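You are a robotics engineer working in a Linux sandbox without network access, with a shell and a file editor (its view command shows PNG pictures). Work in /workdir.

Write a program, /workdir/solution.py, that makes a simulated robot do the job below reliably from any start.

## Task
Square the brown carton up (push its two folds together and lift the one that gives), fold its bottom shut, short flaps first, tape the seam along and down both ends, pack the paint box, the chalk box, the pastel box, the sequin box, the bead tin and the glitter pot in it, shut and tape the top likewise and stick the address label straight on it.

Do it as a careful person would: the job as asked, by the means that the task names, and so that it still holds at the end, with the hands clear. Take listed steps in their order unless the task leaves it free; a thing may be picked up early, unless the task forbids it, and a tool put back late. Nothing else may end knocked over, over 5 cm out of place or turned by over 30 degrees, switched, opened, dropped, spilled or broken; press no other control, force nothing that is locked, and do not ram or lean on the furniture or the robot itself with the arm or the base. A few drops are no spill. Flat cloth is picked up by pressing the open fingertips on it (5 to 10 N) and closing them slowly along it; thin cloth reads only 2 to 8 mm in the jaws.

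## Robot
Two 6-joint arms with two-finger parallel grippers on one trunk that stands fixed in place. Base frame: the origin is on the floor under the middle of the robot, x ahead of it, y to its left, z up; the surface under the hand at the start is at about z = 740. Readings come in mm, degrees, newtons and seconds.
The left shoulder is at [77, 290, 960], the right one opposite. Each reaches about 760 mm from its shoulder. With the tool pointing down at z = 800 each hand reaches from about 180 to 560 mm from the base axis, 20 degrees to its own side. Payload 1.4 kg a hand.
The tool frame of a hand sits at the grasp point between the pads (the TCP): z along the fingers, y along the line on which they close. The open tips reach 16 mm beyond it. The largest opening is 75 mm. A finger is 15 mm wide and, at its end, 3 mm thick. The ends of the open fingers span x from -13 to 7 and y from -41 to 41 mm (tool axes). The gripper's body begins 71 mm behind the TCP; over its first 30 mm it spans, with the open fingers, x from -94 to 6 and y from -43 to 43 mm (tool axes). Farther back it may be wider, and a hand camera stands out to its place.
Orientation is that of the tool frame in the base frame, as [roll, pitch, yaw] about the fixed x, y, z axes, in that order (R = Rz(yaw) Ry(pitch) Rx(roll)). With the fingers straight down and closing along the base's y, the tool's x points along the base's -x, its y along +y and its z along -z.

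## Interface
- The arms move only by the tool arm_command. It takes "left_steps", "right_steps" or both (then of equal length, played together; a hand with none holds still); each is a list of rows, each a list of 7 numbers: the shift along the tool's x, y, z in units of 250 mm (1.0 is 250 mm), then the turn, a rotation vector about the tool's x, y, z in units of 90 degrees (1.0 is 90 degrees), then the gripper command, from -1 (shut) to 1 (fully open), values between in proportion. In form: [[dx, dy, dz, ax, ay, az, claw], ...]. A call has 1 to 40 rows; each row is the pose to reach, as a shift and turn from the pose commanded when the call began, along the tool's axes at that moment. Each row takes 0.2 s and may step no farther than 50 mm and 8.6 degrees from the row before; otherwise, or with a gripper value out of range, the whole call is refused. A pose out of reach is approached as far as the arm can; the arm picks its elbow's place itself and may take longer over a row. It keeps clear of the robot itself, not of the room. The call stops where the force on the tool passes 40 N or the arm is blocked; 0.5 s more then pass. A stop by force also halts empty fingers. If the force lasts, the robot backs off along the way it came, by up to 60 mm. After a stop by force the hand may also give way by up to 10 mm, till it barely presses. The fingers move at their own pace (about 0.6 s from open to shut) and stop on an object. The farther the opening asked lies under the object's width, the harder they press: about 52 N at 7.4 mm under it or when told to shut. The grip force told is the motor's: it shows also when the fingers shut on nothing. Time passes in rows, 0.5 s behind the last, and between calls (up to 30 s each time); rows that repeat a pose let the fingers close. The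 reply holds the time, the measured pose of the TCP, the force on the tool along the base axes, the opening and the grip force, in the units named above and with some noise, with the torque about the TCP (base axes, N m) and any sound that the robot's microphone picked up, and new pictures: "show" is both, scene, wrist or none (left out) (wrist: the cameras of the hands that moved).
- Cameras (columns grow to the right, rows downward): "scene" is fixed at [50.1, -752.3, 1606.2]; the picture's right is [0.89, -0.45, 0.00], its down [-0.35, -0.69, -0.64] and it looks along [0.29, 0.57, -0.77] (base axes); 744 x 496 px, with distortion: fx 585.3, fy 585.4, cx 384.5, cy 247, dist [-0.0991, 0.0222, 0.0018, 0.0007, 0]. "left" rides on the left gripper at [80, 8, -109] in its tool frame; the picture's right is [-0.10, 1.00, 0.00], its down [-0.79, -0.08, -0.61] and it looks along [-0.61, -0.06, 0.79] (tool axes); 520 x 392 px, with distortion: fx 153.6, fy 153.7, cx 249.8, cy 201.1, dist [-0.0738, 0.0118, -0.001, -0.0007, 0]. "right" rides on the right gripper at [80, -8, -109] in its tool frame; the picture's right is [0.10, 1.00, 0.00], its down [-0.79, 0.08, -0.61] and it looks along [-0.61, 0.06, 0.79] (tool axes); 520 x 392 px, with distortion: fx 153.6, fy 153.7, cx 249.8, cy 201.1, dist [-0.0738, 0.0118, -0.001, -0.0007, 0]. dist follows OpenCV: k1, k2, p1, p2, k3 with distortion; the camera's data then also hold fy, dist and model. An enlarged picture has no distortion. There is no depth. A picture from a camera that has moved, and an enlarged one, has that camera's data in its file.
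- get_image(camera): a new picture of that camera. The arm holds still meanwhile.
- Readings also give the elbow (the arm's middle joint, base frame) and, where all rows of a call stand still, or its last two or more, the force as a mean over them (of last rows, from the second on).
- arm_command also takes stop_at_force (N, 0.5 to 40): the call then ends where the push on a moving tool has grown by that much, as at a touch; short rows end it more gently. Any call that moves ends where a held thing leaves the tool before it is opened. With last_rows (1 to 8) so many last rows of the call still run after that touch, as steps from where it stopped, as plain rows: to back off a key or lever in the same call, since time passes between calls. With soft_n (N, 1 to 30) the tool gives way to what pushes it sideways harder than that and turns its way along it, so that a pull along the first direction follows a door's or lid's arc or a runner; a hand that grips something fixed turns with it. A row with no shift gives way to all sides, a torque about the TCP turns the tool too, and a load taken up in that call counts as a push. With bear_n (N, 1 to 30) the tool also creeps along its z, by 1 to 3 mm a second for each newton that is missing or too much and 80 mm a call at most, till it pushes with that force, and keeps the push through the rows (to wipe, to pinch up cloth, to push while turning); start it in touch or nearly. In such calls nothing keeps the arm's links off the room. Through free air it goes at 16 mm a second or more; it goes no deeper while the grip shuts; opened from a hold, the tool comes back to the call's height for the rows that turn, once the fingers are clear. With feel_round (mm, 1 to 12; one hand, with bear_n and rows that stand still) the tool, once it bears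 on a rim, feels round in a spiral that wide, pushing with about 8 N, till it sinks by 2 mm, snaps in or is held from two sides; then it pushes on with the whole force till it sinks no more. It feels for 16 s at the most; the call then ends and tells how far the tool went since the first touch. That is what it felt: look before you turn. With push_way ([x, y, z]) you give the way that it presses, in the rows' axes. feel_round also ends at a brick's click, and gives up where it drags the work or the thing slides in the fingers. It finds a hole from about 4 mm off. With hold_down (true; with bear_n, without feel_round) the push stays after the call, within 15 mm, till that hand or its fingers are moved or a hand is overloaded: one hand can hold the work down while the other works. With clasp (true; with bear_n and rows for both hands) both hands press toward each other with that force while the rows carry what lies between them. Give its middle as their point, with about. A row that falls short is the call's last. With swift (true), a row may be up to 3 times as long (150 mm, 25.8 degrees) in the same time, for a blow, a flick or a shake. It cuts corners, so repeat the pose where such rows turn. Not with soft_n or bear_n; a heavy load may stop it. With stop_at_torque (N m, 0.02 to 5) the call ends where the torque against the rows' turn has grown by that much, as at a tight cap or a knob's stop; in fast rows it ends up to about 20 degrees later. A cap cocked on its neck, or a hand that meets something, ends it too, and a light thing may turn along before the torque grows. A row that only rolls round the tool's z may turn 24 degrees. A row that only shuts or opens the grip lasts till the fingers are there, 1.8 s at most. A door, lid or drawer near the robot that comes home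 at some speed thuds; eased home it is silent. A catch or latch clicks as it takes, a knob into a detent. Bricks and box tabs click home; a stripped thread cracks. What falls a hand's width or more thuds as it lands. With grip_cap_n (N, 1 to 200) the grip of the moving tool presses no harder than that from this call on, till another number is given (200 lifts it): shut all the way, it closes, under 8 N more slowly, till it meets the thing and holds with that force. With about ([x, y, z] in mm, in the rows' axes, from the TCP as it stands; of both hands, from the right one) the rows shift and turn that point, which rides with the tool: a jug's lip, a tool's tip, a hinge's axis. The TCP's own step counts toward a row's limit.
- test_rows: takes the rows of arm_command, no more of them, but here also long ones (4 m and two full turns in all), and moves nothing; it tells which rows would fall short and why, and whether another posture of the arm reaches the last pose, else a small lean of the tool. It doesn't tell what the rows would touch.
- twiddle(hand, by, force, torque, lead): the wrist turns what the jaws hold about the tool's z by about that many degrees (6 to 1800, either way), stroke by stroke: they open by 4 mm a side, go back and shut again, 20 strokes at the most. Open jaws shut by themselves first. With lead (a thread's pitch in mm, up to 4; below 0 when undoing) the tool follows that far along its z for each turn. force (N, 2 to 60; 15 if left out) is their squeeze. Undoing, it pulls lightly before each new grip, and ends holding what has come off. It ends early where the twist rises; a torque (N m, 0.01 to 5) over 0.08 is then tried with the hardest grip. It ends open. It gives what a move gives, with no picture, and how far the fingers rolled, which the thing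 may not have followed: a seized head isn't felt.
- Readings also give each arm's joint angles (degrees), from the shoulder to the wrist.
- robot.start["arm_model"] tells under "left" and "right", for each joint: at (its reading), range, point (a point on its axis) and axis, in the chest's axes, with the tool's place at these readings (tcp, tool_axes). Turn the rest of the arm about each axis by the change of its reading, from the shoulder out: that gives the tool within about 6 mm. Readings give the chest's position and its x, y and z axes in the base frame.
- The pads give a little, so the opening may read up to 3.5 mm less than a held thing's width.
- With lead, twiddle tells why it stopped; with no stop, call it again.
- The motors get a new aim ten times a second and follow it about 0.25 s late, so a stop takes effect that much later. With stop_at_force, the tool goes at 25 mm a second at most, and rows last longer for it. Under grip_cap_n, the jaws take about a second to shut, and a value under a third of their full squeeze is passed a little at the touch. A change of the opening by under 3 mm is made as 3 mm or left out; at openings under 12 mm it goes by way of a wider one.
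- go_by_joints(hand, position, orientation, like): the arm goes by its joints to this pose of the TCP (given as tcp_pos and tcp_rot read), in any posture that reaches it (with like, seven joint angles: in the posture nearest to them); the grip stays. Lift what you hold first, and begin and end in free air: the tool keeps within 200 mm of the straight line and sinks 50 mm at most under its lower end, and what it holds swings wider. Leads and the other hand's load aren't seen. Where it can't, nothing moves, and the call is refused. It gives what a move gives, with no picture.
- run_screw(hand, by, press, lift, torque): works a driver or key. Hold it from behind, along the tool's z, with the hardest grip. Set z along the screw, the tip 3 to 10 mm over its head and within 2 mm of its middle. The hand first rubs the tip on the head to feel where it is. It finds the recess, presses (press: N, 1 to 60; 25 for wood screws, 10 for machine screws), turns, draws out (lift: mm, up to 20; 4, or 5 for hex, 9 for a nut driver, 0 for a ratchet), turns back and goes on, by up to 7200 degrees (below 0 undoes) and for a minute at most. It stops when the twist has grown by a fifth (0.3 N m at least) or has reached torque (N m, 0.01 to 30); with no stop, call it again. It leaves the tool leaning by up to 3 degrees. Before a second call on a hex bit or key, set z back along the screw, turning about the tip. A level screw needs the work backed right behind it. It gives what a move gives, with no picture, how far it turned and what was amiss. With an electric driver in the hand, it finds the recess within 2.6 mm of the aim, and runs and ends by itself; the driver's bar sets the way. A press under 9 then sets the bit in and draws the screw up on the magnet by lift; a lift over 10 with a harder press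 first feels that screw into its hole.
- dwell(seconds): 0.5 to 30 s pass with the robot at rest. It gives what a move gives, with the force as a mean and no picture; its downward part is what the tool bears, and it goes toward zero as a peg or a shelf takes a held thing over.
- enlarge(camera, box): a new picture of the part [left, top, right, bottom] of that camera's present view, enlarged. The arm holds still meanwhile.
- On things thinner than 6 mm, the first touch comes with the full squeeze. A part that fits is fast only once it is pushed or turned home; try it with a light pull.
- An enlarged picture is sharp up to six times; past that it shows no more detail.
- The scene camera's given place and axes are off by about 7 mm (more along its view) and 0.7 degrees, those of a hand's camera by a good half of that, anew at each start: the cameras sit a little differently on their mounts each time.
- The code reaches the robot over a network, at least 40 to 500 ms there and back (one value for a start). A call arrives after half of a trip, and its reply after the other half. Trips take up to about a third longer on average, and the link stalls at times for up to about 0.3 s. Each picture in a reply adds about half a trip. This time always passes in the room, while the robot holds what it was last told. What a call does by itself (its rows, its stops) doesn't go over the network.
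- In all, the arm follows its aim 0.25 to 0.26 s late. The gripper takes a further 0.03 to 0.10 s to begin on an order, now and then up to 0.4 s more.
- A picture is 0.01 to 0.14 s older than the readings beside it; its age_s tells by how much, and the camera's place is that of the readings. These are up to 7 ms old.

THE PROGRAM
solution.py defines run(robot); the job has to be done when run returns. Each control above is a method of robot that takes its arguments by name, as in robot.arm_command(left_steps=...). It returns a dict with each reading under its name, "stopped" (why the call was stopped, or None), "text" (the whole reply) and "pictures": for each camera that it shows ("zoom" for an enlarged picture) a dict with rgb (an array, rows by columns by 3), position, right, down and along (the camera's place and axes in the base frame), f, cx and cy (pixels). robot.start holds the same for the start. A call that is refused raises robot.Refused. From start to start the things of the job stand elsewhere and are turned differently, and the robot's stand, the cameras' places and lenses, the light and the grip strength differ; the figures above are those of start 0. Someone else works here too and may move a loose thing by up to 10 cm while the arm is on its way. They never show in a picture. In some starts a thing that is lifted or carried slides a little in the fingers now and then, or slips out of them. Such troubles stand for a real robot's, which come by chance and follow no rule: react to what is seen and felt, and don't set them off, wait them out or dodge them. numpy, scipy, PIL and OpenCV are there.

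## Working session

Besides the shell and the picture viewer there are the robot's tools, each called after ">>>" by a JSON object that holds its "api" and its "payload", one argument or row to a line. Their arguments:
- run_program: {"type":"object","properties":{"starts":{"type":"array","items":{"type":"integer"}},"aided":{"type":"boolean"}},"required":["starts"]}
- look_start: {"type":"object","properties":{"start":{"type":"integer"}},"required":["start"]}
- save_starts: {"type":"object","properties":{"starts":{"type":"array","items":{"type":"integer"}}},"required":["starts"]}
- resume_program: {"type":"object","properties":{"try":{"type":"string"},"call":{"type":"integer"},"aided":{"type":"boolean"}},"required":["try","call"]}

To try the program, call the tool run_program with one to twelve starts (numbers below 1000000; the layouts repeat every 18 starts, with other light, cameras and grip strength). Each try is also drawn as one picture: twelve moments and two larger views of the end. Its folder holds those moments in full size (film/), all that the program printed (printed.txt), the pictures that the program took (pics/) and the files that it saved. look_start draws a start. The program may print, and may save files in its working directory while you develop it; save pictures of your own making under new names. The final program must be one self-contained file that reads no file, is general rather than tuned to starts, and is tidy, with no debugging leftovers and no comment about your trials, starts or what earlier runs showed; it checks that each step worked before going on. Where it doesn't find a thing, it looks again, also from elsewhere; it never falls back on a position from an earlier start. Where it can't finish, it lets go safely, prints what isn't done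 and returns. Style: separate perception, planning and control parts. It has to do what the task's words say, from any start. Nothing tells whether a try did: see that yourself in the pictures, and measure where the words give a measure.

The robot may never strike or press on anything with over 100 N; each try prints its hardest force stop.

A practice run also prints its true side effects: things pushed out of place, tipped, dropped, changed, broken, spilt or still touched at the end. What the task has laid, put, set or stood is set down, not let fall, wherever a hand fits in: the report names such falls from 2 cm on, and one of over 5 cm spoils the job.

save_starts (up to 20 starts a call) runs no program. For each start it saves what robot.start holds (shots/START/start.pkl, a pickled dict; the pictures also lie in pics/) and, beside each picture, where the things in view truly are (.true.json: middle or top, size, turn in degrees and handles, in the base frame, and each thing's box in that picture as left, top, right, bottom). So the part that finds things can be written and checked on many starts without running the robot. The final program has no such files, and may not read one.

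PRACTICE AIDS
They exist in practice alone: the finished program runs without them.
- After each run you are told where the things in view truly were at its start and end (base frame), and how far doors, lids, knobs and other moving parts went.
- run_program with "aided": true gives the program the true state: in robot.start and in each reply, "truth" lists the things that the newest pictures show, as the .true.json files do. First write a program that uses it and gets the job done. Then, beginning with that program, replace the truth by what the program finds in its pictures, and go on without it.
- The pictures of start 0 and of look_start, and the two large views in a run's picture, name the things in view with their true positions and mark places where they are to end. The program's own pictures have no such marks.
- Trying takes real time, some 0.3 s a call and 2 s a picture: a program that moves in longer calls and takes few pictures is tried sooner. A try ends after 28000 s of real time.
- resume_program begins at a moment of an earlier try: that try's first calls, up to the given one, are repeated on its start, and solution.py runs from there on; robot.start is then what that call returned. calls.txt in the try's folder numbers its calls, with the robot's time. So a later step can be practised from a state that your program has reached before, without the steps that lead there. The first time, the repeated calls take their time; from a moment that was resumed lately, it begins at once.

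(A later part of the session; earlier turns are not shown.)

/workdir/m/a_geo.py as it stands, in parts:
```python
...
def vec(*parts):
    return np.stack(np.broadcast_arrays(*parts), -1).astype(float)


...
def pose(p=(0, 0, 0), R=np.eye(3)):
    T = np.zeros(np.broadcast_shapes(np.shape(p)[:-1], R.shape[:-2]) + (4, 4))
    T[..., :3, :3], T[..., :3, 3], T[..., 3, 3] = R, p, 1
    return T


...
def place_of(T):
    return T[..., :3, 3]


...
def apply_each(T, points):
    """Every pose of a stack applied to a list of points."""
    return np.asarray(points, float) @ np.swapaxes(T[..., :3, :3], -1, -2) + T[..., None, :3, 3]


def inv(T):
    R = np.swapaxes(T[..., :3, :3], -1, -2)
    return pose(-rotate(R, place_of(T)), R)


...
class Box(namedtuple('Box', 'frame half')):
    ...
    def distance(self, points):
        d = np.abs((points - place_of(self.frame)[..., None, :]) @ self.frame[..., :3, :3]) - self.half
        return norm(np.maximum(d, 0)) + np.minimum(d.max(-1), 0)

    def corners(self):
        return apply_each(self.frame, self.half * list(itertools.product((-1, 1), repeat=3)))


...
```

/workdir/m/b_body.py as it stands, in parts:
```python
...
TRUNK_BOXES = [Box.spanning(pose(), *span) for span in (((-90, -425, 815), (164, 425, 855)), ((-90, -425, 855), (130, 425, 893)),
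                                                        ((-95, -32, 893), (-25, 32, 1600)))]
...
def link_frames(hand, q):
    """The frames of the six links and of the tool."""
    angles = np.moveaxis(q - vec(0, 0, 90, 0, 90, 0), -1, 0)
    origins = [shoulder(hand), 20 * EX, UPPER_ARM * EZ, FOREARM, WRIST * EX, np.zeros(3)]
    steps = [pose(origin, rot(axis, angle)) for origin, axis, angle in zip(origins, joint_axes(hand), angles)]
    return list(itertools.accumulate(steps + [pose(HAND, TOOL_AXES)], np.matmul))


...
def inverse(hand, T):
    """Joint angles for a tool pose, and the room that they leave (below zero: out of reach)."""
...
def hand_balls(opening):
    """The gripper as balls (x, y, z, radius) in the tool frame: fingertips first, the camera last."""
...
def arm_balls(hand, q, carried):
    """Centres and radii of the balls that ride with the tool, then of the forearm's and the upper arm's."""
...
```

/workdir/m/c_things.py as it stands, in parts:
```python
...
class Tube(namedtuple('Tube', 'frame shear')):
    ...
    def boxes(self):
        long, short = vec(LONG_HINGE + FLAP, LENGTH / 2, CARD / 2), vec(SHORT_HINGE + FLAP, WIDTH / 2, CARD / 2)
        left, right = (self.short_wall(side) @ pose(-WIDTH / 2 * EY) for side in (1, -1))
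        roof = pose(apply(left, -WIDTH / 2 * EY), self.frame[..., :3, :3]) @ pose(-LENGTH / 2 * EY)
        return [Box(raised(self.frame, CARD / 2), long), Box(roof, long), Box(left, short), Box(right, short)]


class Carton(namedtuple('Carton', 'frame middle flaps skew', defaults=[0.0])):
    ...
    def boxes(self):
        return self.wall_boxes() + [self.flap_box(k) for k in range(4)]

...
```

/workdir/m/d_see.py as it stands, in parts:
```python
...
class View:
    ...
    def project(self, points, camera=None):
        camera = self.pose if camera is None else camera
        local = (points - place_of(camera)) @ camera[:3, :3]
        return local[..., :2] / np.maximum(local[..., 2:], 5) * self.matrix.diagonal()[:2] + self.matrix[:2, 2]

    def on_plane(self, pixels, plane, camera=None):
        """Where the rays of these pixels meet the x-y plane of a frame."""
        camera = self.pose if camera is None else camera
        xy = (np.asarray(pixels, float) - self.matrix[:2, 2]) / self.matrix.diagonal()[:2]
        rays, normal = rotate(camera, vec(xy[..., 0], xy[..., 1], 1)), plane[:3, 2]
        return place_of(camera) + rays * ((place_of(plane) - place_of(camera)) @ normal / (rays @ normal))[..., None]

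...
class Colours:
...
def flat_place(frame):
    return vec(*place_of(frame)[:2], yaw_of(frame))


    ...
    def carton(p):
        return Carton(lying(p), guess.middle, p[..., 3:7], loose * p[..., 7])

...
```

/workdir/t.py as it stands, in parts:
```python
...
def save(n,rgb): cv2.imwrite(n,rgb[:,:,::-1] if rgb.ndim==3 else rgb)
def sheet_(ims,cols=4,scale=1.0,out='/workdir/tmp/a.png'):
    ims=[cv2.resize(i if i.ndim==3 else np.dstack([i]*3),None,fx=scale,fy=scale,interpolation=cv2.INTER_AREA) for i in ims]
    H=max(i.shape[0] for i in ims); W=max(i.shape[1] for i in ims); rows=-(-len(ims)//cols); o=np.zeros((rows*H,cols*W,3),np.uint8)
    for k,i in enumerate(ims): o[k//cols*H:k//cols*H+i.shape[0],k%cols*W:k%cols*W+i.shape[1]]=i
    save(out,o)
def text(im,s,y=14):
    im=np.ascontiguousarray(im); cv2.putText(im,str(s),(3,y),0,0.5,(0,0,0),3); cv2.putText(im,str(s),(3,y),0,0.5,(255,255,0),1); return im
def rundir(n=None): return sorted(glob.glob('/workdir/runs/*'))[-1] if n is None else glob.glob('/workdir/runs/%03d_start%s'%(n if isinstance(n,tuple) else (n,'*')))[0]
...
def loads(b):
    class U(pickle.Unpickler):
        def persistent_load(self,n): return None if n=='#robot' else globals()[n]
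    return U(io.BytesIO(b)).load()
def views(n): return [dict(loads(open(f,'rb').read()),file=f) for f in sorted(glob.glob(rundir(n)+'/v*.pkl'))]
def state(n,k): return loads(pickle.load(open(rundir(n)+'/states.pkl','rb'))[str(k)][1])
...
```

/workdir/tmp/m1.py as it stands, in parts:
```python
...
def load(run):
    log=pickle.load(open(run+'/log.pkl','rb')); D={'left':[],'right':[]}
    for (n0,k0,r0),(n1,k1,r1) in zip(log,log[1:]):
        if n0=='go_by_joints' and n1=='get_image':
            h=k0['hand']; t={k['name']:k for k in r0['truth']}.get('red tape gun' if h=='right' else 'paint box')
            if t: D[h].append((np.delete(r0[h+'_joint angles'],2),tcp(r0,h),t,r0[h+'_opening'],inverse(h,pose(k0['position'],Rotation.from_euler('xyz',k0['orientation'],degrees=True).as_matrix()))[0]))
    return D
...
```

```bash
cd /workdir && RUN=080_start6 N=400 ./L "mv 108 r" | grep -v "fit" | awk '!/mv [0-9]* l/ || (NR%6==0)' | cut -c1-120 | head -100
```

```text
runs/080_start6
 mv 108 r [390 -154 797] err [-1 -2 -3] 0d F [-1 -0 -1] w [0 0 0] o 0.0
 mv 109 r [390 -154 797] err [-1 -2 -3] 0d F [-0 0 -1] w [0 0 0] o 0.0
 mv 110 r [385 -133 803] err [-4 9 2] 3d F [1 -3 -0] w [-1 4 0] o 0.0
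 mv 111 r [384 -130 805] err [-2 3 4] 2d F [4 -9 3] w [-2 8 -1] o 0.0
 mv 112 r [382 -121 821] err [-1 3 3] 1d F [1 -9 3] w [-2 8 -2] o 0.0
 mv 113 r [382 -121 821] err [-1 3 4] 1d F [1 -8 4] w [-2 8 -2] o 0.0
 mv 114 r [382 -121 821] err [-1 3 4] 1d F [1 -9 4] w [-2 8 -2] o 0.0
 mv 115 r [382 -121 821] err [-1 3 4] 1d F [1 -8 5] w [-2 8 -2] o 0.0
 mv 116 r [379 -111 836] err [-1 4 4] 1d F [1 -8 3] w [-2 8 -3] o 0.0
 mv 117 r [369 -81 853] err [-8 17 1] 4d F [0 -3 1] w [-2 7 -4] o 0.0
 mv 118 r [361 -56 867] err [-9 20 -4] 4d F [-2 -3 -1] w [-2 7 -5] o 0.0
 mv 119 r [357 -34 880] err [-5 13 -9] 3d F [-2 -4 -1] w [-2 6 -6] o 0.0
 mv 120 r [351 -5 884] err [-1 3 -16] 1d F [-2 -4 -1] w [-1 4 -7] o 0.0
 mv 121 r [344 10 881] err [3 -22 -20] 6d F [-1 -7 1] w [-1 3 -8] o 0.0
 spans 10 286.2471250879361
 mv 123 r [364 -57 893] err [-0 -3 -3] 1d F [2 1 0] w [0 0 0] o 0.0
 mv 124 r [369 -73 895] err [-1 1 -2] 1d F [2 1 1] w [0 0 0] o 0.0
 mv 125 r [369 -73 942] err [-0 1 -4] 1d F [-1 -0 -1] w [0 0 0] o 0.0
 mv 128 r [250 -50 1061] err [2 2 1] 0d F [1 2 1] w [0 0 0] o 0.0
 SEE 129 tube [316.8 129.5 15.5] 31 | T0 bb:0 bt:0 fb:0 lb:1 lt:2 lw:34 rb:-0
 mv 131 r [394 -157 878] err [-2 -1 2] 0d F [-3 -0 -0] w [0 0 0] o 0.0
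 mv 132 r [393 -141 755] err [1 -1 3] 0d F [-1 -0 1] w [0 0 0] o 0.0
 mv 133 l [287 255 738] err [3 6 -2] 2d F [1 2 6] w [0 0 -5] o 0.0
 mv 133 r [389 -145 736] err [-3 -5 -4] 1d F [-1 -0 3] w [0 0 -4] o 0.0
 mv 134 r [389 -138 814] err [-1 -1 -4] 1d F [0 -1 -1] w [0 0 0] o 0.0
 mv 135 r [389 -138 816] err [-1 -1 -4] 0d F [1 -0 -1] w [0 0 0] o 0.0
 mv 136 l [287 255 737] err [3 6 -3] 2d F [1 1 9] w [0 0 -8] o 0.0
 mv 136 r [389 -137 817] err [-1 -1 -4] 0d F [-0 -0 -1] w [0 0 0] o 0.0
 mv 137 r [384 -118 823] err [-3 9 2] 3d F [1 -3 0] w [-1 4 0] o 0.0
 mv 138 r [383 -114 825] err [-2 4 5] 2d F [2 -9 5] w [-2 8 -2] o 0.0
 mv 139 l [287 256 736] err [3 7 -4] 2d F [1 2 14] w [0 -1 -16] o 0.0
 mv 139 r [380 -102 841] err [-2 4 5] 2d F [1 -8 5] w [-2 8 -3] o 0.0
 mv 140 r [380 -102 841] err [-2 4 6] 2d F [1 -8 6] w [-2 8 -3] o 0.0
 mv 141 r [380 -102 841] err [-2 4 6] 2d F [1 -8 5] w [-2 8 -3] o 0.0
 mv 142 l [287 256 736] err [3 7 -4] 2d F [1 2 15] w [0 -1 -16] o 0.0
 mv 142 r [380 -102 841] err [-2 4 6] 2d F [1 -8 6] w [-2 8 -3] o 0.0
 mv 143 r [369 -75 850] err [-10 20 1] 4d F [-1 -2 1] w [-2 7 -4] o 0.0
 mv 144 r [363 -54 860] err [-11 22 -6] 5d F [-1 -2 -1] w [-2 7 -5] o 0.0
 mv 145 l [287 256 737] err [3 7 -3] 2d F [1 3 14] w [0 0 -14] o 0.0
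 mv 145 r [358 -35 874] err [-9 17 -8] 4d F [-2 -2 -0] w [-2 6 -6] o 0.0
 mv 146 r [353 -11 881] err [-5 9 -13] 2d F [0 -2 0] w [-1 5 -7] o 0.0
 mv 147 r [344 7 879] err [-3 -13 -22] 4d F [-2 -7 0] w [-1 4 -8] o 0.0
 spans 9 292.4343062114812
 mv 149 r [359 -30 899] err [-1 -2 -4] 1d F [1 1 -0] w [0 0 0] o 0.0
 mv 150 r [366 -48 898] err [1 -1 -4] 1d F [0 -0 -0] w [0 0 0] o 0.0
 mv 151 r [366 -48 947] err [0 -2 -5] 1d F [-1 -1 -2] w [0 0 0] o 0.0
 mv 152 l [238 142 1068] err [-0 -0 -1] 0d F [0 -2 1] w [0 0 0] o 0.0
 mv 154 r [278 -61 1047] err [1 -0 -2] 0d F [2 2 2] w [0 0 0] o 0.0
 SEE 155 tube [314.2 139.8 15.1] 32 | T0 mid [335 68.5 791.5] yaw 15.8 bb:0 bt:0 fb:0 lb:1 lw:34 rb:-0
 mv 157 r [391 -142 883] err [-0 2 4] 0d F [-1 0 -0] w [0 0 0] o 0.0
 mv 158 r [388 -128 755] err [1 1 3] 1d F [-1 -2 2] w [0 0 0] o 0.0
 mv 159 r [383 -133 736] err [-4 -4 -4] 1d F [1 -0 4] w [0 0 -4] o 0.0
 mv 160 r [385 -126 815] err [-1 -2 -3] 0d F [-2 -1 -1] w [0 0 0] o 0.0
 mv 161 r [384 -126 817] err [-2 -2 -4] 1d F [-1 -0 -2] w [0 0 0] o 0.0
 mv 162 r [384 -126 817] err [-2 -1 -4] 1d F [-0 -1 -1] w [0 0 0] o 0.0
 mv 163 r [381 -110 824] err [-3 5 2] 2d F [-2 -4 0] w [-1 4 0] o 0.0
 mv 164 r [380 -107 825] err [-2 2 3] 2d F [1 -9 5] w [-2 8 -2] o 0.0
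 mv 165 r [376 -96 841] err [-2 2 4] 1d F [1 -9 5] w [-2 8 -3] o 0.0
 mv 166 r [376 -95 841] err [-2 2 4] 1d F [2 -8 6] w [-2 8 -3] o 0.0
 mv 167 r [376 -95 841] err [-2 2 5] 1d F [2 -8 6] w [-2 8 -3] o 0.0
 mv 168 r [376 -95 841] err [-2 2 5] 1d F [2 -8 6] w [-2 8 -3] o 0.0
 mv 169 r [363 -67 848] err [-12 19 -1] 4d F [-2 -3 0] w [-2 7 -4] o 0.0
 mv 170 r [360 -45 861] err [-10 22 -5] 5d F [-3 -3 -1] w [-2 7 -5] o 0.0
 mv 171 r [355 -33 870] err [-8 9 -11] 2d F [-2 -4 -1] w [-2 6 -6] o 0.0
 mv 172 r [351 -33 871] err [-3 -23 -22] 6d F [1 -8 -1] w [-1 5 -7] o 0.0
 spans 8 333.9505592677144
 mv 174 r [355 -33 892] err [-2 -16 -9] 4d F [2 -2 -0] w [0 0 0] o 0.0
 mv 175 r [361 -41 896] err [-1 -4 -4] 2d F [2 2 -0] w [0 0 0] o 0.0
 mv 176 r [363 -38 947] err [1 -2 -3] 1d F [-3 -0 -2] w [0 0 0] o 0.0
 mv 179 r [306 -97 1027] err [2 -0 -0] 1d F [1 -0 2] w [0 0 0] o 0.0
 SEE 180 tube [312.1 154.9 15.7] 31 | T0 mid [334 82 791.5] yaw 16.3 bb:0 bt:0 fb:0 lb:1 lw:34 rb:-0
 mv 182 r [390 -129 878] err [-3 0 1] 0d F [-2 -2 -1] w [0 0 0] o 0.0
 mv 183 r [389 -112 755] err [1 1 3] 0d F [-5 -1 2] w [0 0 0] o 0.0
 mv 184 l [278 274 743] err [-0 -1 3] 0d F [-2 0 9] w [0 0 -5] o 0.0
 mv 184 r [385 -120 737] err [-3 -6 -3] 2d F [-1 -1 4] w [0 0 -4] o 0.0
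 mv 185 r [387 -112 817] err [-0 -2 -4] 1d F [1 0 -2] w [0 0 0] o 0.0
 mv 186 r [386 -111 819] err [-1 -2 -5] 0d F [1 -0 -2] w [0 0 0] o 0.0
 mv 187 l [278 274 742] err [-0 -0 2] 1d F [-0 -0 12] w [0 0 -8] o 0.0
 mv 187 r [386 -112 821] err [-0 -2 -4] 0d F [0 0 -1] w [0 0 0] o 0.0
 mv 188 r [379 -84 827] err [-5 16 2] 4d F [2 0 -0] w [-1 4 0] o 0.0
 mv 189 r [365 -51 831] err [-14 33 6] 7d F [-1 -1 0] w [-2 8 -2] o 0.0
 spans 0 347.4566860790576
 mv 190 r [372 -58 828] err [-7 25 7] 5d F [1 1 1] w [-1 5 0] o 0.0
 mv 191 r [384 -101 819] err [-1 2 -1] 0d F [1 1 -0] w [0 0 0] o 0.0
 mv 192 r [383 -102 867] err [-2 1 -4] 1d F [0 0 -2] w [0 0 0] o 0.0
 mv 195 r [278 -37 1050] err [2 0 -2] 0d F [2 0 1] w [0 0 0] o 0.0
 SEE 196 tube [311.8 157.6 15.4] 22 | T0 bb:0 bt:0 fb:0 lb:1 lt:1 lw:25 rb:-0
 TROUBLE 196 the left arm has no room to hold the left fold 5 ['attempt:1998', 'square_up:2015', 'break_open:2036', 'pla
 mv 198 r [280 -36 1121] err [2 2 1] 1d F [-1 -1 -1] w [0 0 0] o 0.0
 mv 200 r [280 -36 1121] err [2 2 1] 1d F [-1 -1 -1] w [0 0 0] o 0.0
 mv 203 r [274 -37 1036] err [0 0 -1] 1d F [2 1 1] w [0 0 0] o 0.0
 SEE 204 tube [314.5 158.3 15.1] 21 | T0 bb:0 bt:0 fb:0 lb:1 lt:1 lw:25 rb:-0
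 mv 205 l [275 302 811] err [-1 0 1] 0d F [-4 -1 -0] w [0 0 0] o 0.0
 mv 206 r [394 -139 852] err [-1 1 2] 0d F [0 1 2] w [0 0 0] o 0.0
 mv 207 r [391 -124 755] err [1 1 3] 0d F [-1 -1 2] w [0 0 0] o 0.0
 mv 208 r [387 -129 737] err [-4 -4 -3] 1d F [-0 -1 4] w [0 0 -4] o 0.0
 mv 209 l [279 278 740] err [-4 -0 -0] 1d F [1 -0 6] w [0 0 -8] o 0.0
 mv 209 r [389 -123 787] err [-1 -2 -5] 1d F [-0 -0 -2] w [0 0 0] o 0.0
 mv 210 r [389 -122 791] err [-1 -2 -4] 1d F [2 1 -2] w [0 0 0] o 0.0
```

```bash
cd /workdir && cat t.py | head -70; sed -n 100,157p m/b_body.py; sed -n 1,80p m/c_things.py
```

```text
# dev helpers on top of the real modules
import glob, json, pickle, sys, os, time
for _f in sorted(glob.glob('/workdir/m/[a-z]_*.py')): exec(compile(open(_f).read(),_f,'exec'))
np.set_printoptions(precision=1,suppress=True,linewidth=170)
def save(n,rgb): cv2.imwrite(n,rgb[:,:,::-1] if rgb.ndim==3 else rgb)
def sheet_(ims,cols=4,scale=1.0,out='/workdir/tmp/a.png'):
    ims=[cv2.resize(i if i.ndim==3 else np.dstack([i]*3),None,fx=scale,fy=scale,interpolation=cv2.INTER_AREA) for i in ims]
    H=max(i.shape[0] for i in ims); W=max(i.shape[1] for i in ims); rows=-(-len(ims)//cols); o=np.zeros((rows*H,cols*W,3),np.uint8)
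    for k,i in enumerate(ims): o[k//cols*H:k//cols*H+i.shape[0],k%cols*W:k%cols*W+i.shape[1]]=i
    save(out,o)
def text(im,s,y=14):
    im=np.ascontiguousarray(im); cv2.putText(im,str(s),(3,y),0,0.5,(0,0,0),3); cv2.putText(im,str(s),(3,y),0,0.5,(255,255,0),1); return im
def rundir(n=None): return sorted(glob.glob('/workdir/runs/*'))[-1] if n is None else glob.glob('/workdir/runs/%03d_start%s'%(n if isinstance(n,tuple) else (n,'*')))[0]
import io
def loads(b):
    class U(pickle.Unpickler):
        def persistent_load(self,n): return None if n=='#robot' else globals()[n]
    return U(io.BytesIO(b)).load()
def views(n): return [dict(loads(open(f,'rb').read()),file=f) for f in sorted(glob.glob(rundir(n)+'/v*.pkl'))]
def state(n,k): return loads(pickle.load(open(rundir(n)+'/states.pkl','rb'))[str(k)][1])
def draw(v,solids,im=None,col=(0,255,255)):
    im=np.ascontiguousarray(v.rgb.copy() if im is None else im)
    for c in solids: cv2.polylines(im,[cv2.convexHull(v.fixed_point(np.reshape(c,(-1,3)),1))],True,col,1,cv2.LINE_AA,4)
    return im
def grey(e): return np.dstack([np.clip(e*127+128,0,255).astype(np.uint8)]*3)
    return vec(80, 8 * SIDE[hand], -109)


def hand_balls(opening):
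    """The gripper as balls (x, y, z, radius) in the tool frame: fingertips first, the camera last."""
    finger = [(0.5, 1.5, 11, 5), (-5, 3, -2, 10), (-7, 6, -20, 14), (-28, 6, -23, 13), (-12, 8, -45, 19), (-45, 8, -42, 16),
              (-72, 8, -54, 13), (-45, 8, -62, 18), (-87, 8, -64, 11)]
    balls = [(x, s * (opening / 2 + y), z, r) for x, y, z, r in finger for s in (1, -1)]
    balls += [(x, y, -86, 17) for x in (-79, -44, -9) for y in (-28, 0, 28)]
    balls += [(-44, 0, z, 32) for z in (-112, -140, -168)] + [(18, 0, -122, 11), (48, 0, -122, 11), (85, 0, -122, 23)]
    return np.array(balls, float)


TIP_BALLS, CAMERA_BALLS, FOREARM_BALLS, UPPER_ARM_BALLS = 4, 3, 5, 4


def arm_balls(hand, q, carried):
    """Centres and radii of the balls that ride with the tool, then of the forearm's and the upper arm's."""
    frames = link_frames(hand, q)
    root, elbow, wrist = (place_of(frames[k])[..., None, :] for k in (1, 2, 3))
    fore = wrist + (elbow - wrist) * np.linspace(0, 1, FOREARM_BALLS)[:, None]
    upper = elbow + (root - elbow) * np.linspace(0.25, 1, UPPER_ARM_BALLS)[:, None]
    centres = np.concatenate([apply_each(frames[-1], carried[:, :3]), fore, upper], -2)
    return centres, np.r_[carried[:, 3], [45.0] * (FOREARM_BALLS + UPPER_ARM_BALLS)]


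class Calibration:
    """How the true poses of tools and cameras differ from what the motors read.

    For each arm: the joints' offsets, the error left at the TCP in a usual posture, the base's tilt, and the camera's shift and turn.
    """
    SPREAD = np.tile([1, 0.7, 0.7, 3, 1.2, 2.5] + [5, 5, 4] + [0.5, 0.5] + [2.5] * 3 + [0.3] * 3, 2)
    USUAL = vec(20, 20, 95, 65, 90, 20)

    def __init__(self, values=np.zeros(len(SPREAD))):
        self.values, self.offsets, self.bases, self.mounts = values, {}, {}, {}
        for hand, v in zip(HANDS, values.reshape(2, -1)):
            read, true = (pose(place_of(forward(hand, self.USUAL + offsets))) for offsets in (0, v[:6]))
            self.offsets[hand] = v[:6]
            self.bases[hand] = read @ pose(v[6:9], from_rotvec((*v[9:11], 0))) @ inv(true)
            self.mounts[hand] = pose(eye_of(hand) + v[11:14], from_rotvec(v[14:])) @ pose(-eye_of(hand))

    @staticmethod
    def sag(hand, q):
        """Bending and play of the joints under the arm's own weight."""
        torques = gravity_torques(hand, q)
        return vec(0, 0.02, 0.04, 0.05, 0, 0) * torques + vec(0, 0.1, 0.1, 0.15, 0.36, 0) * np.tanh(torques / 0.1)

    def tool(self, hand, q, sag=None):
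        """The true tool pose at these joint readings."""
        return self.bases[hand] @ forward(hand, q + self.offsets[hand] + (self.sag(hand, q) if sag is None else sag))

    def readings(self, hand, T):
        """The joint readings at which the tool truly has this pose, and the room that they leave."""
        q, room = inverse(hand, inv(self.bases[hand]) @ T)
        return q - self.offsets[hand] - self.sag(hand, q), room


# ========================================================================================= the things of the job
TABLE = 740.0
LENGTH, WIDTH, WALL, FLAP, CARD = 240.0, 170.0, 101.0, 85.0, 3.5  # the carton, between its creases
SHEET_WIDTH, SHEET_HEIGHT, SHEET_LEAN, SHEET_FOOT = 420.0, 297.0, 30.0, TABLE + 1


def sheet_plane(x, y, yaw, lean=SHEET_LEAN, z=SHEET_FOOT):
    """The instruction sheet's frame: from the middle of its foot, x to the right, y up the sheet, z out of it."""
    return pose(vec(x, y, z), rot(EZ, yaw) @ rot(EY, lean) @ aim(-EX, -EY))


def sheet_corners(plane):
    return apply_each(plane, vec((-0.5, 0.5, 0.5, -0.5), (0, 0, 1, 1), 0) * (SHEET_WIDTH, SHEET_HEIGHT, 0))


def sheet_boxes(plane):
    """The sheet with its prop, and the room's wall behind it."""
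    wall = place_of(plane)[0] + 190
    return [Box.spanning(plane, (-SHEET_WIDTH / 2, 0, -120), (SHEET_WIDTH / 2, SHEET_HEIGHT, 2)),
            Box.spanning(pose(), (wall, -1500, 0), (wall + 500, 1500, 2000))]


# ---------------------------------------------------------------------------------------------------- the carton
LONG_HINGE, SHORT_HINGE = 51.5, 47.5  # from the walls' middle to the creases of the long and the short flaps
ON_FLAPS, ON_BOTTOM = LONG_HINGE + FLAP, LONG_HINGE + CARD / 2  # height of the walls' middle over the table


class Tube(namedtuple('Tube', 'frame shear')):
    """The carton lying on a long wall, flat (shear 0) to square (90). The frame is under that wall's middle, x along the tube."""

    def short_wall(self, side):
        """From its lower fold the wall runs along -y."""
        return self.frame @ pose(vec(0, side * LENGTH / 2, CARD / 2 + CARD * cos(self.shear) * (side > 0)), rot(EX, -self.shear))

    def boxes(self):
        long, short = vec(LONG_HINGE + FLAP, LENGTH / 2, CARD / 2), vec(SHORT_HINGE + FLAP, WIDTH / 2, CARD / 2)
        left, right = (self.short_wall(side) @ pose(-WIDTH / 2 * EY) for side in (1, -1))
        roof = pose(apply(left, -WIDTH / 2 * EY), self.frame[..., :3, :3]) @ pose(-LENGTH / 2 * EY)
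        return [Box(raised(self.frame, CARD / 2), long), Box(roof, long), Box(left, short), Box(right, short)]


class Carton(namedtuple('Carton', 'frame middle flaps skew', defaults=[0.0])):
    """The carton standing. The frame is on the table, y along the seam; `middle` is the height of the walls' middle.

    Sides are numbered 0 to 3: +y (short), -x (long), -y (short), +x (long). `flaps` are the upper flaps' angles, 0 upright.
    `skew` is how far the short walls are turned from square.
    """

    @property
    def top(self):
        return self.middle + LONG_HINGE + CARD / 2

    def side(self, k):
        """The frame at the middle of a side's upper crease: y outward, z up."""
        if k % 2:
            return self.frame @ level_pose((k - 2) * WIDTH / 2 * cos(self.skew), (k - 2) * WIDTH / 2 * sin(self.skew), self.middle + LONG_HINGE, 90 * k)
        return self.frame @ level_pose(0, (1 - k) * LENGTH / 2, self.middle + SHORT_HINGE, 90 * k + self.skew)

    def flap(self, k, angle=None):
        """The frame at a flap's crease: y out of its outer face, z toward its edge."""
        return turned(self.side(k), EX, self.flaps[..., k] if angle is None else angle)

    def flap_box(self, k, angle=None):
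        half = (LENGTH if k % 2 else WIDTH - 8) / 2 - 1
        return Box.spanning(self.flap(k, angle), (-half, -CARD / 2, 0), (half, CARD / 2, FLAP))

    def wall_boxes(self):
        halves = [(LENGTH if k % 2 else WIDTH) / 2 + CARD / 2 for k in range(4)]
        walls = [Box.spanning(self.side(k), (-h, -CARD / 2, -self.middle - (LONG_HINGE if k % 2 else SHORT_HINGE)), (h, CARD / 2, 0))
                 for k, h in enumerate(halves)]
        return walls + [Box.spanning(self.frame, (-WIDTH / 2, -LENGTH / 2, 0), (WIDTH / 2, LENGTH / 2, 2 * CARD))] * (self.middle < ON_FLAPS)

    def boxes(self):
        return self.wall_boxes() + [self.flap_box(k) for k in range(4)]

    def facing(self, yaw):
        """The same carton, described by whichever of its two frames is nearer to this yaw."""
        if abs(wrap(yaw_of(self.frame) - yaw)) <= 90:
            return self
        return self._replace(frame=turned(self.frame, EZ, 180), flaps=np.roll(self.flaps, 2))
```

```bash
cd /workdir && ./py - <<'E'
from t import *
vs=views((80,0))
print(len(vs)); 
for v in vs[-8:]: print(v['file'][-8:], v['view'].rgb.shape, [k for k in vars(v['view'])][:12] if v is vs[-1] else '')
p=pickle.load(open('shots/0/start.pkl','rb'))['pictures']['scene']
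print({k:(v if k!='rgb' else v.shape) for k,v in p.items()})
E
ls runs/080_start0/pics | tail -5; ls runs/080_start0/film | head -20
```

```text
108
v481.pkl (392, 520, 3) 
v483.pkl (392, 520, 3) 
v485.pkl (392, 520, 3) 
v487.pkl (392, 520, 3) 
v495.pkl (392, 520, 3) 
v497.pkl (392, 520, 3) 
v499.pkl (392, 520, 3) 
v501.pkl (392, 520, 3) ['rgb', 'matrix', 'hand', 'mount', 'white', 'screens', 'q', 'sag', 'pose']
{'position': array([  50.1, -752.3, 1606.2]), 'right': array([ 0.9, -0.5,  0. ]), 'down': array([-0.3, -0.7, -0.6]), 'along': array([ 0.3,  0.6, -0.8]), 'f': 585.3, 'cx': 384.5, 'cy': 247.0, 'fy': 585.4, 'dist': array([-0.1,  0. ,  0. ,  0. ,  0. ]), 'model': 'radial', 'age_s': 0.063, 'rgb': (496, 744, 3)}
549_zoom.png
551_zoom.json
551_zoom.png
553_zoom.json
553_zoom.png
00_0s.png
01_40s.png
02_67s.png
03_118s.png
04_195s.png
05_242s.png
06_338s.png
07_453s.png
08_641s.png
09_892s.png
10_990s.png
11_1128s.png
```

```bash
cd /workdir && ./py - <<'E'
from t import *
p=pickle.load(open('shots/0/start.pkl','rb'))['pictures']['scene']
K=np.array([[p['f'],0,p['cx']],[0,p['fy'],p['cy']],[0,0,1]]); R=np.array([p['right'],p['down'],p['along']])
def proj(P):
    l=(np.reshape(P,(-1,3))-p['position'])@R.T
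    return cv2.projectPoints(l,np.zeros(3),np.zeros(3),K,np.array(p['dist'],float))[0].reshape(-1,2)
S=3; im=cv2.resize(p['rgb'],None,fx=S,fy=S,interpolation=cv2.INTER_CUBIC)
for b,c in zip(TRUNK_BOXES[:2],((255,255,0),(0,255,0))):
    C=b.corners().reshape(-1,3); u=(proj(C)+0.5)*S-0.5
    for i in range(8):
        for j in range(i):
            if (np.abs(C[i]-C[j])>1).sum()==1: cv2.line(im,tuple(u[i].astype(int)),tuple(u[j].astype(int)),c,1,cv2.LINE_AA)
save('tmp/a.png',im[300:1300,100:1400])
E
```

```text
(no output)
```

View /workdir/tmp/a.png

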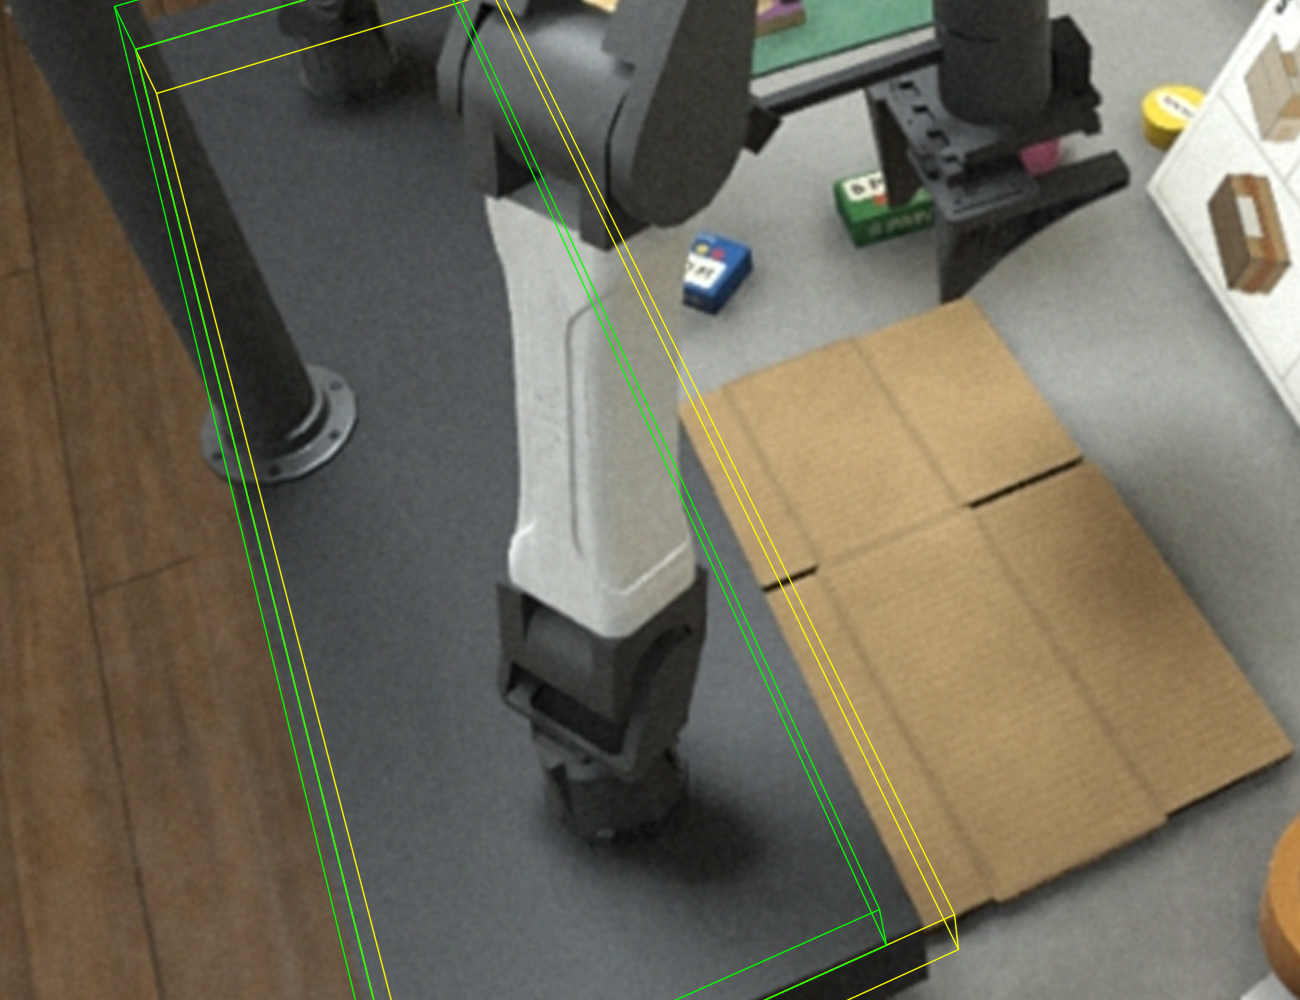

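```bash
cd /workdir && grep -n "class View" -A48 m/d_see.py | head -70; ./py - <<'E'
from t import *
out=[]
for run in ((80,0),(80,6)):
  for v in views(run):
    V=v['view']; P=vec(150,np.linspace(-400,400,41),870)
    l=apply_each(inv(V.pose),P); u=l@V.matrix.T; u=u[:,:2]/u[:,2:]
    n=((l[:,2]>0)&(u>0).all(1)&(u<(520,392)).all(1)).sum()
    if n>5: out.append((run,v['file'][-8:],int(n),place_of(V.pose).round()))
print(len(out)); 
for o in out[::max(1,len(out)//14)]: print(o)
E
```

```text
28:class View:
29-    """An enlarged picture with its camera's true pose. `screens` are balls around the robot's parts that may hide things."""
30-
31-    def __init__(self, picture, hand, lens, calibration, screens):
32-        self.rgb, self.matrix, self.hand = np.asarray(picture['rgb'], np.uint8), camera_matrix(picture), hand
33-        self.mount, self.white, self.screens = lens.mount, lens.white, screens
34-        self.q = inverse(hand, camera_pose(picture) @ inv(lens.mount))[0]
35-        self.sag = Calibration.sag(hand, self.q)
36-        self.pose = calibration.tool(hand, self.q, self.sag) @ calibration.mounts[hand] @ self.mount
37-
38-    def project(self, points, camera=None):
39-        camera = self.pose if camera is None else camera
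40-        local = (points - place_of(camera)) @ camera[:3, :3]
41-        return local[..., :2] / np.maximum(local[..., 2:], 5) * self.matrix.diagonal()[:2] + self.matrix[:2, 2]
42-
43-    def on_plane(self, pixels, plane, camera=None):
44-        """Where the rays of these pixels meet the x-y plane of a frame."""
45-        camera = self.pose if camera is None else camera
46-        xy = (np.asarray(pixels, float) - self.matrix[:2, 2]) / self.matrix.diagonal()[:2]
47-        rays, normal = rotate(camera, vec(xy[..., 0], xy[..., 1], 1)), plane[:3, 2]
48-        return place_of(camera) + rays * ((place_of(plane) - place_of(camera)) @ normal / (rays @ normal))[..., None]
49-
50-    def flattened(self, image, plane, low, high, step=1.0):
51-        """The image as it lies on the x-y plane of a frame; columns go along x."""
52-        x, y = np.meshgrid(np.arange(low[0], high[0], step), np.arange(low[1], high[1], step))
53-        pixels = self.project(apply(plane, vec(x, y, 0))).astype(np.float32)
54-        return cv2.remap(image, pixels, None, cv2.INTER_LINEAR)
55-
56-    def paint(self, canvas, solids, value, scale=1.0):
57-        """Fills the outlines of convex solids, each given by its corners."""
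58-        for corners in solids:
59-            fill(canvas, self.fixed_point(corners, scale), value)
60-        return canvas
61-
62-    def fixed_point(self, points, scale):
63-        return np.clip(((self.project(points) + 0.5) * scale - 0.5) * 16, -1e5, 1e5).round().astype(np.int32)
64-
65-    def in_sight(self, hiders=()):
66-        """1 where neither the robot nor one of these solids stands in the picture, else 0."""
67-        plate = apply_each(TRUNK_BOXES[0].frame, LATTICE * (TRUNK_BOXES[0].half + 4))
68-        local = apply_each(inv(self.pose), plate)
69-        balls = [centre + radius * BALL for centres, radii in self.screens for centre, radius in zip(centres, radii + 2)]
70-        ahead = [solid for solid in balls + list(hiders) if (apply_each(inv(self.pose), solid)[:, 2] > 5).all()]
71-        ahead += [part for part in [plate[local[:, 2] > 0.2 * norm(local)]] if len(part)]
72-        return self.paint(np.ones(self.rgb.shape[:2], np.float32), ahead, 0)
73-
74-
75-LATTICE = np.array(list(itertools.product(np.linspace(-1, 1, 13), np.linspace(-1, 1, 35), (-1, 1))))
76-BALL = unit(np.array([p for p in itertools.product((-1, 0, 1), repeat=3) if any(p)], float))
76
((80, 0), 'v042.pkl', 21, array([ 239.,  116., 1089.]))
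((80, 0), 'v060.pkl', 37, array([  96., -325., 1081.]))
((80, 0), 'v129.pkl', 19, array([ 163.,   47., 1139.]))
((80, 0), 'v163.pkl', 19, array([ 182., -290., 1142.]))
((80, 0), 'v279.pkl', 19, array([156., 123., 993.]))
((80, 0), 'v369.pkl', 6, array([ 272.,  124., 1203.]))
((80, 0), 'v401.pkl', 17, array([ 189.,  130., 1148.]))
((80, 0), 'v442.pkl', 9, array([ 104., -209., 1131.]))
((80, 0), 'v485.pkl', 8, array([170., 250., 987.]))
((80, 6), 'v054.pkl', 10, array([ 267.,  414., 1188.]))
((80, 6), 'v100.pkl', 29, array([ 161.,  252., 1132.]))
((80, 6), 'v155.pkl', 11, array([ 191., -144., 1131.]))
((80, 6), 'v202.pkl', 29, array([ 164.,  254., 1116.]))
((80, 6), 'v256.pkl', 9, array([ 177., -102., 1124.]))
((80, 6), 'v313.pkl', 31, array([ 149.,  265., 1129.]))
((80, 6), 'v348.pkl', 7, array([ 186.,  -93., 1094.]))
```

```bash
cd /workdir && ./py - <<'E'
from t import *
ims=[]
for run,names in (((80,0),('v042','v060','v485','v501')),((80,6),('v054','v100'))):
  for v in views(run):
    if v['file'][-8:-4] not in names: continue
    V=v['view']; im=np.ascontiguousarray(np.clip((V.rgb/255.)**0.6*255,0,255).astype(np.uint8))
    for (x,z),c in (((145,893),(255,0,0)),((145,855),(0,255,0)),((164,855),(255,255,0))):
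        P=vec(x,np.linspace(-420,420,43),z); l=apply_each(inv(V.pose),P); u=V.project(P)[l[:,2]>30]
        for a in u: cv2.circle(im,tuple(np.clip(a,-1e4,1e4).round().astype(int)),1,c,-1)
    ims.append(text(im,v['file'][-8:-4]+str(place_of(V.pose).round())))
sheet_(ims,3,0.9)
E
```

```text
(no output)
```

View /workdir/tmp/a.png

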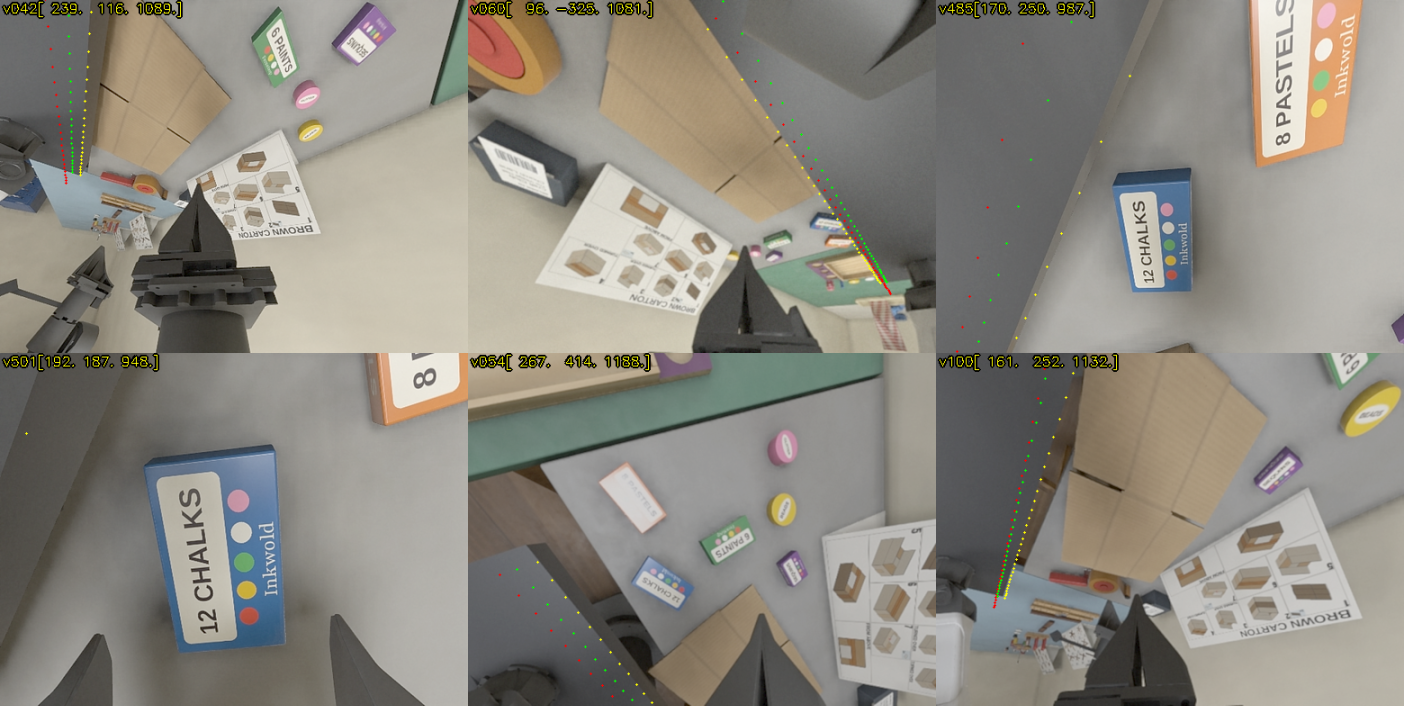

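```bash
cd /workdir && ./py - <<'E'
from t import *
D={(0,'v501'):([(0,186),(91,0)],[(0,324),(139,0)]),(0,'v485'):([(227,0),(77,391)],[(249,0),(96,391)]),(6,'v054'):([(66,213),(182,391)],[(86,213),(202,374)]),(0,'v060'):([(258,0),(469,317)],[])}
for (s,n),(top,bot) in D.items():
    V=loads(open(rundir((80,s))+'/'+n+'.pkl','rb').read())['view']
    for nm,px in (('top',top),('bot',bot)):
        if px: print(n,nm,[(z,V.on_plane(px,pose((0,0,z)))[:,0].round().tolist()) for z in (820,850,870,893)])
V=loads(open(rundir((80,6))+'/v054.pkl','rb').read())['view']; print(V.on_plane([(66,213)],pose((0,0,893))))
E
```

```text
v501 top [(820, [155.0, 158.0]), (850, [164.0, 166.0]), (870, [170.0, 171.0]), (893, [176.0, 178.0])]
v501 bot [(820, [168.0, 167.0]), (850, [174.0, 173.0]), (870, [178.0, 177.0]), (893, [182.0, 181.0])]
v485 top [(820, [156.0, 159.0]), (850, [159.0, 161.0]), (870, [160.0, 162.0]), (893, [162.0, 164.0])]
v485 bot [(820, [162.0, 171.0]), (850, [163.0, 171.0]), (870, [164.0, 171.0]), (893, [166.0, 171.0])]
v054 top [(820, [157.0, 128.0]), (850, [166.0, 139.0]), (870, [172.0, 147.0]), (893, [179.0, 155.0])]
v054 bot [(820, [172.0, 164.0]), (850, [179.0, 172.0]), (870, [185.0, 178.0]), (893, [191.0, 184.0])]
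v060 top [(820, [167.0, 148.0]), (850, [159.0, 142.0]), (870, [153.0, 138.0]), (893, [147.0, 134.0])]
[[178.7 434.1 893. ]]
```

```bash
cd /workdir && RUN=080_start0 N=400 W=260 ./L "== 9" | grep -v fit | sed -n 1,22p; ./py - <<'E'
from t import *
log=pickle.load(open(rundir((80,0))+'/log.pkl','rb'))
for n,name,kw,r in log:
    if r.get('stopped') and n>480:
        print(n,r['text'][:900]); break
j,_,tr=state((80,0),9)
print(flat_place(j.carton.frame))
q=np.array(r['left_joint angles'])[[0,1,3,4,5,6]] if 0 else inverse('left',pose(r['left_tcp_pos'],Rotation.from_euler('xyz',r['left_tcp_rot'],degrees=True).as_matrix()))[0]
print(q); 
for f in link_frames('left',q): print(place_of(f))
c,rad=arm_balls('left',q,hand_balls(60))
for b in TRUNK_BOXES+j.carton.boxes(): d=b.distance(c)-rad; print(d.min().round(),d.argmin(),end=' | ')
E
```

```text
runs/080_start0
== 9 pack the chalk box call 438 t 990 real 996
 mv 439 l [270 26 1086] err [1 0 -1] 0d F [3 -2 4] w [0 0 0] o 0.0
 mv 441 r [230 -181 1059] err [-2 3 -1] 0d F [1 -1 0] w [0 0 0] o 0.0
 SEE 442 carton [339.1 -94.6 -28.1] [0 0 0 0] sk 0 | T90 mid [339.5 -92 792 ] yaw -28.7 bt:1 ft:1 lt:1 lw:89 rt:0
 mv 443 l [233 170 876] err [-1 1 -2] 0d F [0 -0 1] w [0 0 0] o 0.0
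 SEE 444 good chalk box [222.3 130 129.1] err [-1.7 -2 0.1]
 pick -0.5141297073916213 52 [-4 4.9 -56.6]
 mv 445 l [225 126 818] err [0 -0 1] 0d F [-0 2 0] w [0 0 0] o 72.0
 last look [-0.6 -0.9 0 ] 0.65 0.97 [-2.3 -2.9 0.8]
 ! 447 arm_command the left forearm leant on something, up to 15 N
 mv 447 l [241 108 768] err [17 -18 21] 5d F [-5 6 12] w [0 0 0] o 72.0
 ! 448 arm_command the left forearm leant on something, up to 18 N
 mv 448 l [246 104 765] err [22 -22 19] 7d F [-3 4 9] w [0 0 0] o 0.0
 TROUBLE 448 the left hand does not hold what it should 5 ['attempt:1998', '<lambda>:1991', 'pack:2385', 'take:2410', 'check_grip:1782']
 ! 449 arm_command the left forearm leant on something, up to 15 N
 mv 449 l [223 146 814] err [1 -0 -0] 0d F [1 -1 -1] w [0 0 0] o 0.0
 mv 450 r [230 -180 1128] err [-0 1 -0] 0d F [-0 -1 -1] w [0 0 0] o 0.0
 mv 451 l [223 146 814] err [1 -0 -0] 0d F [1 -1 -0] w [0 0 0] o 0.0
 mv 452 r [230 -180 1128] err [-0 1 -0] 0d F [-0 -0 -2] w [0 0 0] o 0.0
 mv 453 l [286 40 1081] err [-2 0 -1] 1d F [0 -0 -1] w [0 0 0] o 0.0
 mv 455 r [255 -183 1064] err [-1 0 1] 0d F [0 1 1] w [0 0 0] o 0.0
[337.  -96.5 -28. ]
[ 44.7   5.9 133.6  34.5  91.2   0.7]
[ 60. 300. 960.]
[ 74.2 285.9 960. ]
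[  93.5  266.8 1222.6]
[ 239.   122.8 1075.3]
[ 244.5  117.4 1001.7]
[ 244.5  117.4 1001.7]
[227.7 138.  831.7]
28.0 5 | 22.0 41 | 206.0 35 | 73.0 13 | 69.0 17 | 219.0 17 | 206.0 16 | 140.0 7 | 45.0 19 | 39.0 19 | 212.0 17 | 198.0 16 | 
```

```bash
cd /workdir && ./py - <<'E'
from t import *
log=pickle.load(open(rundir((80,0))+'/log.pkl','rb'))
for n,name,kw,r in log:
    if n in (445,447,448): print(n,{k:r[k] for k in r if k.startswith(('left_j','left_el','left_ft','left_wr','left_tcp','right_tcp_pos','right_el'))})
a=[cv2.imread(rundir((80,0))+'/film/'+f)[:,:,::-1] for f in ('10_990s.png','11_1128s.png')]
print(a[0].shape); sheet_(a,2,1.0)
E
grep -i -A12 "side effects" runs/080_start0/*.txt | head -20; ls runs/080_start0 | grep -v "^v[0-9]"
```

```text
445 {'left_tcp_pos': [218.9, 119.0, 837.4], 'left_tcp_rot': [-178.6, -3.1, 134.7], 'left_wrist_force': [-0.5, 2.5, 0.3], 'left_ft_torque': [-0.05, 0.07, -0.03], 'left_joint angles': [47.3, 14.9, 0.0, 122.6, 45.6, 88.5, 2.0], 'left_elbow': [120.0, 235.1, 1215.1], 'right_tcp_pos': [227.4, -182.5, 1071.1], 'right_elbow': [-46.1, -336.8, 1189.0]}
447 {'left_tcp_pos': [234.6, 100.6, 788.7], 'left_tcp_rot': [-178.3, 2.4, 135.1], 'left_wrist_force': [-4.5, 5.5, 11.4], 'left_ft_torque': [-1.12, -1.11, 0.07], 'left_joint angles': [47.4, 21.6, 0.0, 126.1, 29.9, 88.4, 2.5], 'left_elbow': [139.0, 213.8, 1204.9], 'right_tcp_pos': [227.3, -182.4, 1071.1], 'right_elbow': [-46.1, -336.8, 1189.0]}
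448 {'left_tcp_pos': [239.5, 96.3, 786.4], 'left_tcp_rot': [-178.7, 3.8, 135.3], 'left_wrist_force': [-2.7, 3.9, 8.2], 'left_ft_torque': [-0.5, -0.43, 0.07], 'left_joint angles': [47.5, 21.9, 0.0, 126.1, 28.2, 88.9, 2.8], 'left_elbow': [140.0, 213.1, 1204.9], 'right_tcp_pos': [227.3, -182.4, 1071.1], 'right_elbow': [-46.1, -336.8, 1189.0]}
(400, 640, 3)
calls.txt
dev.txt
film
film.png
log.pkl
pics
printed.txt
solution.py
states.pkl
```

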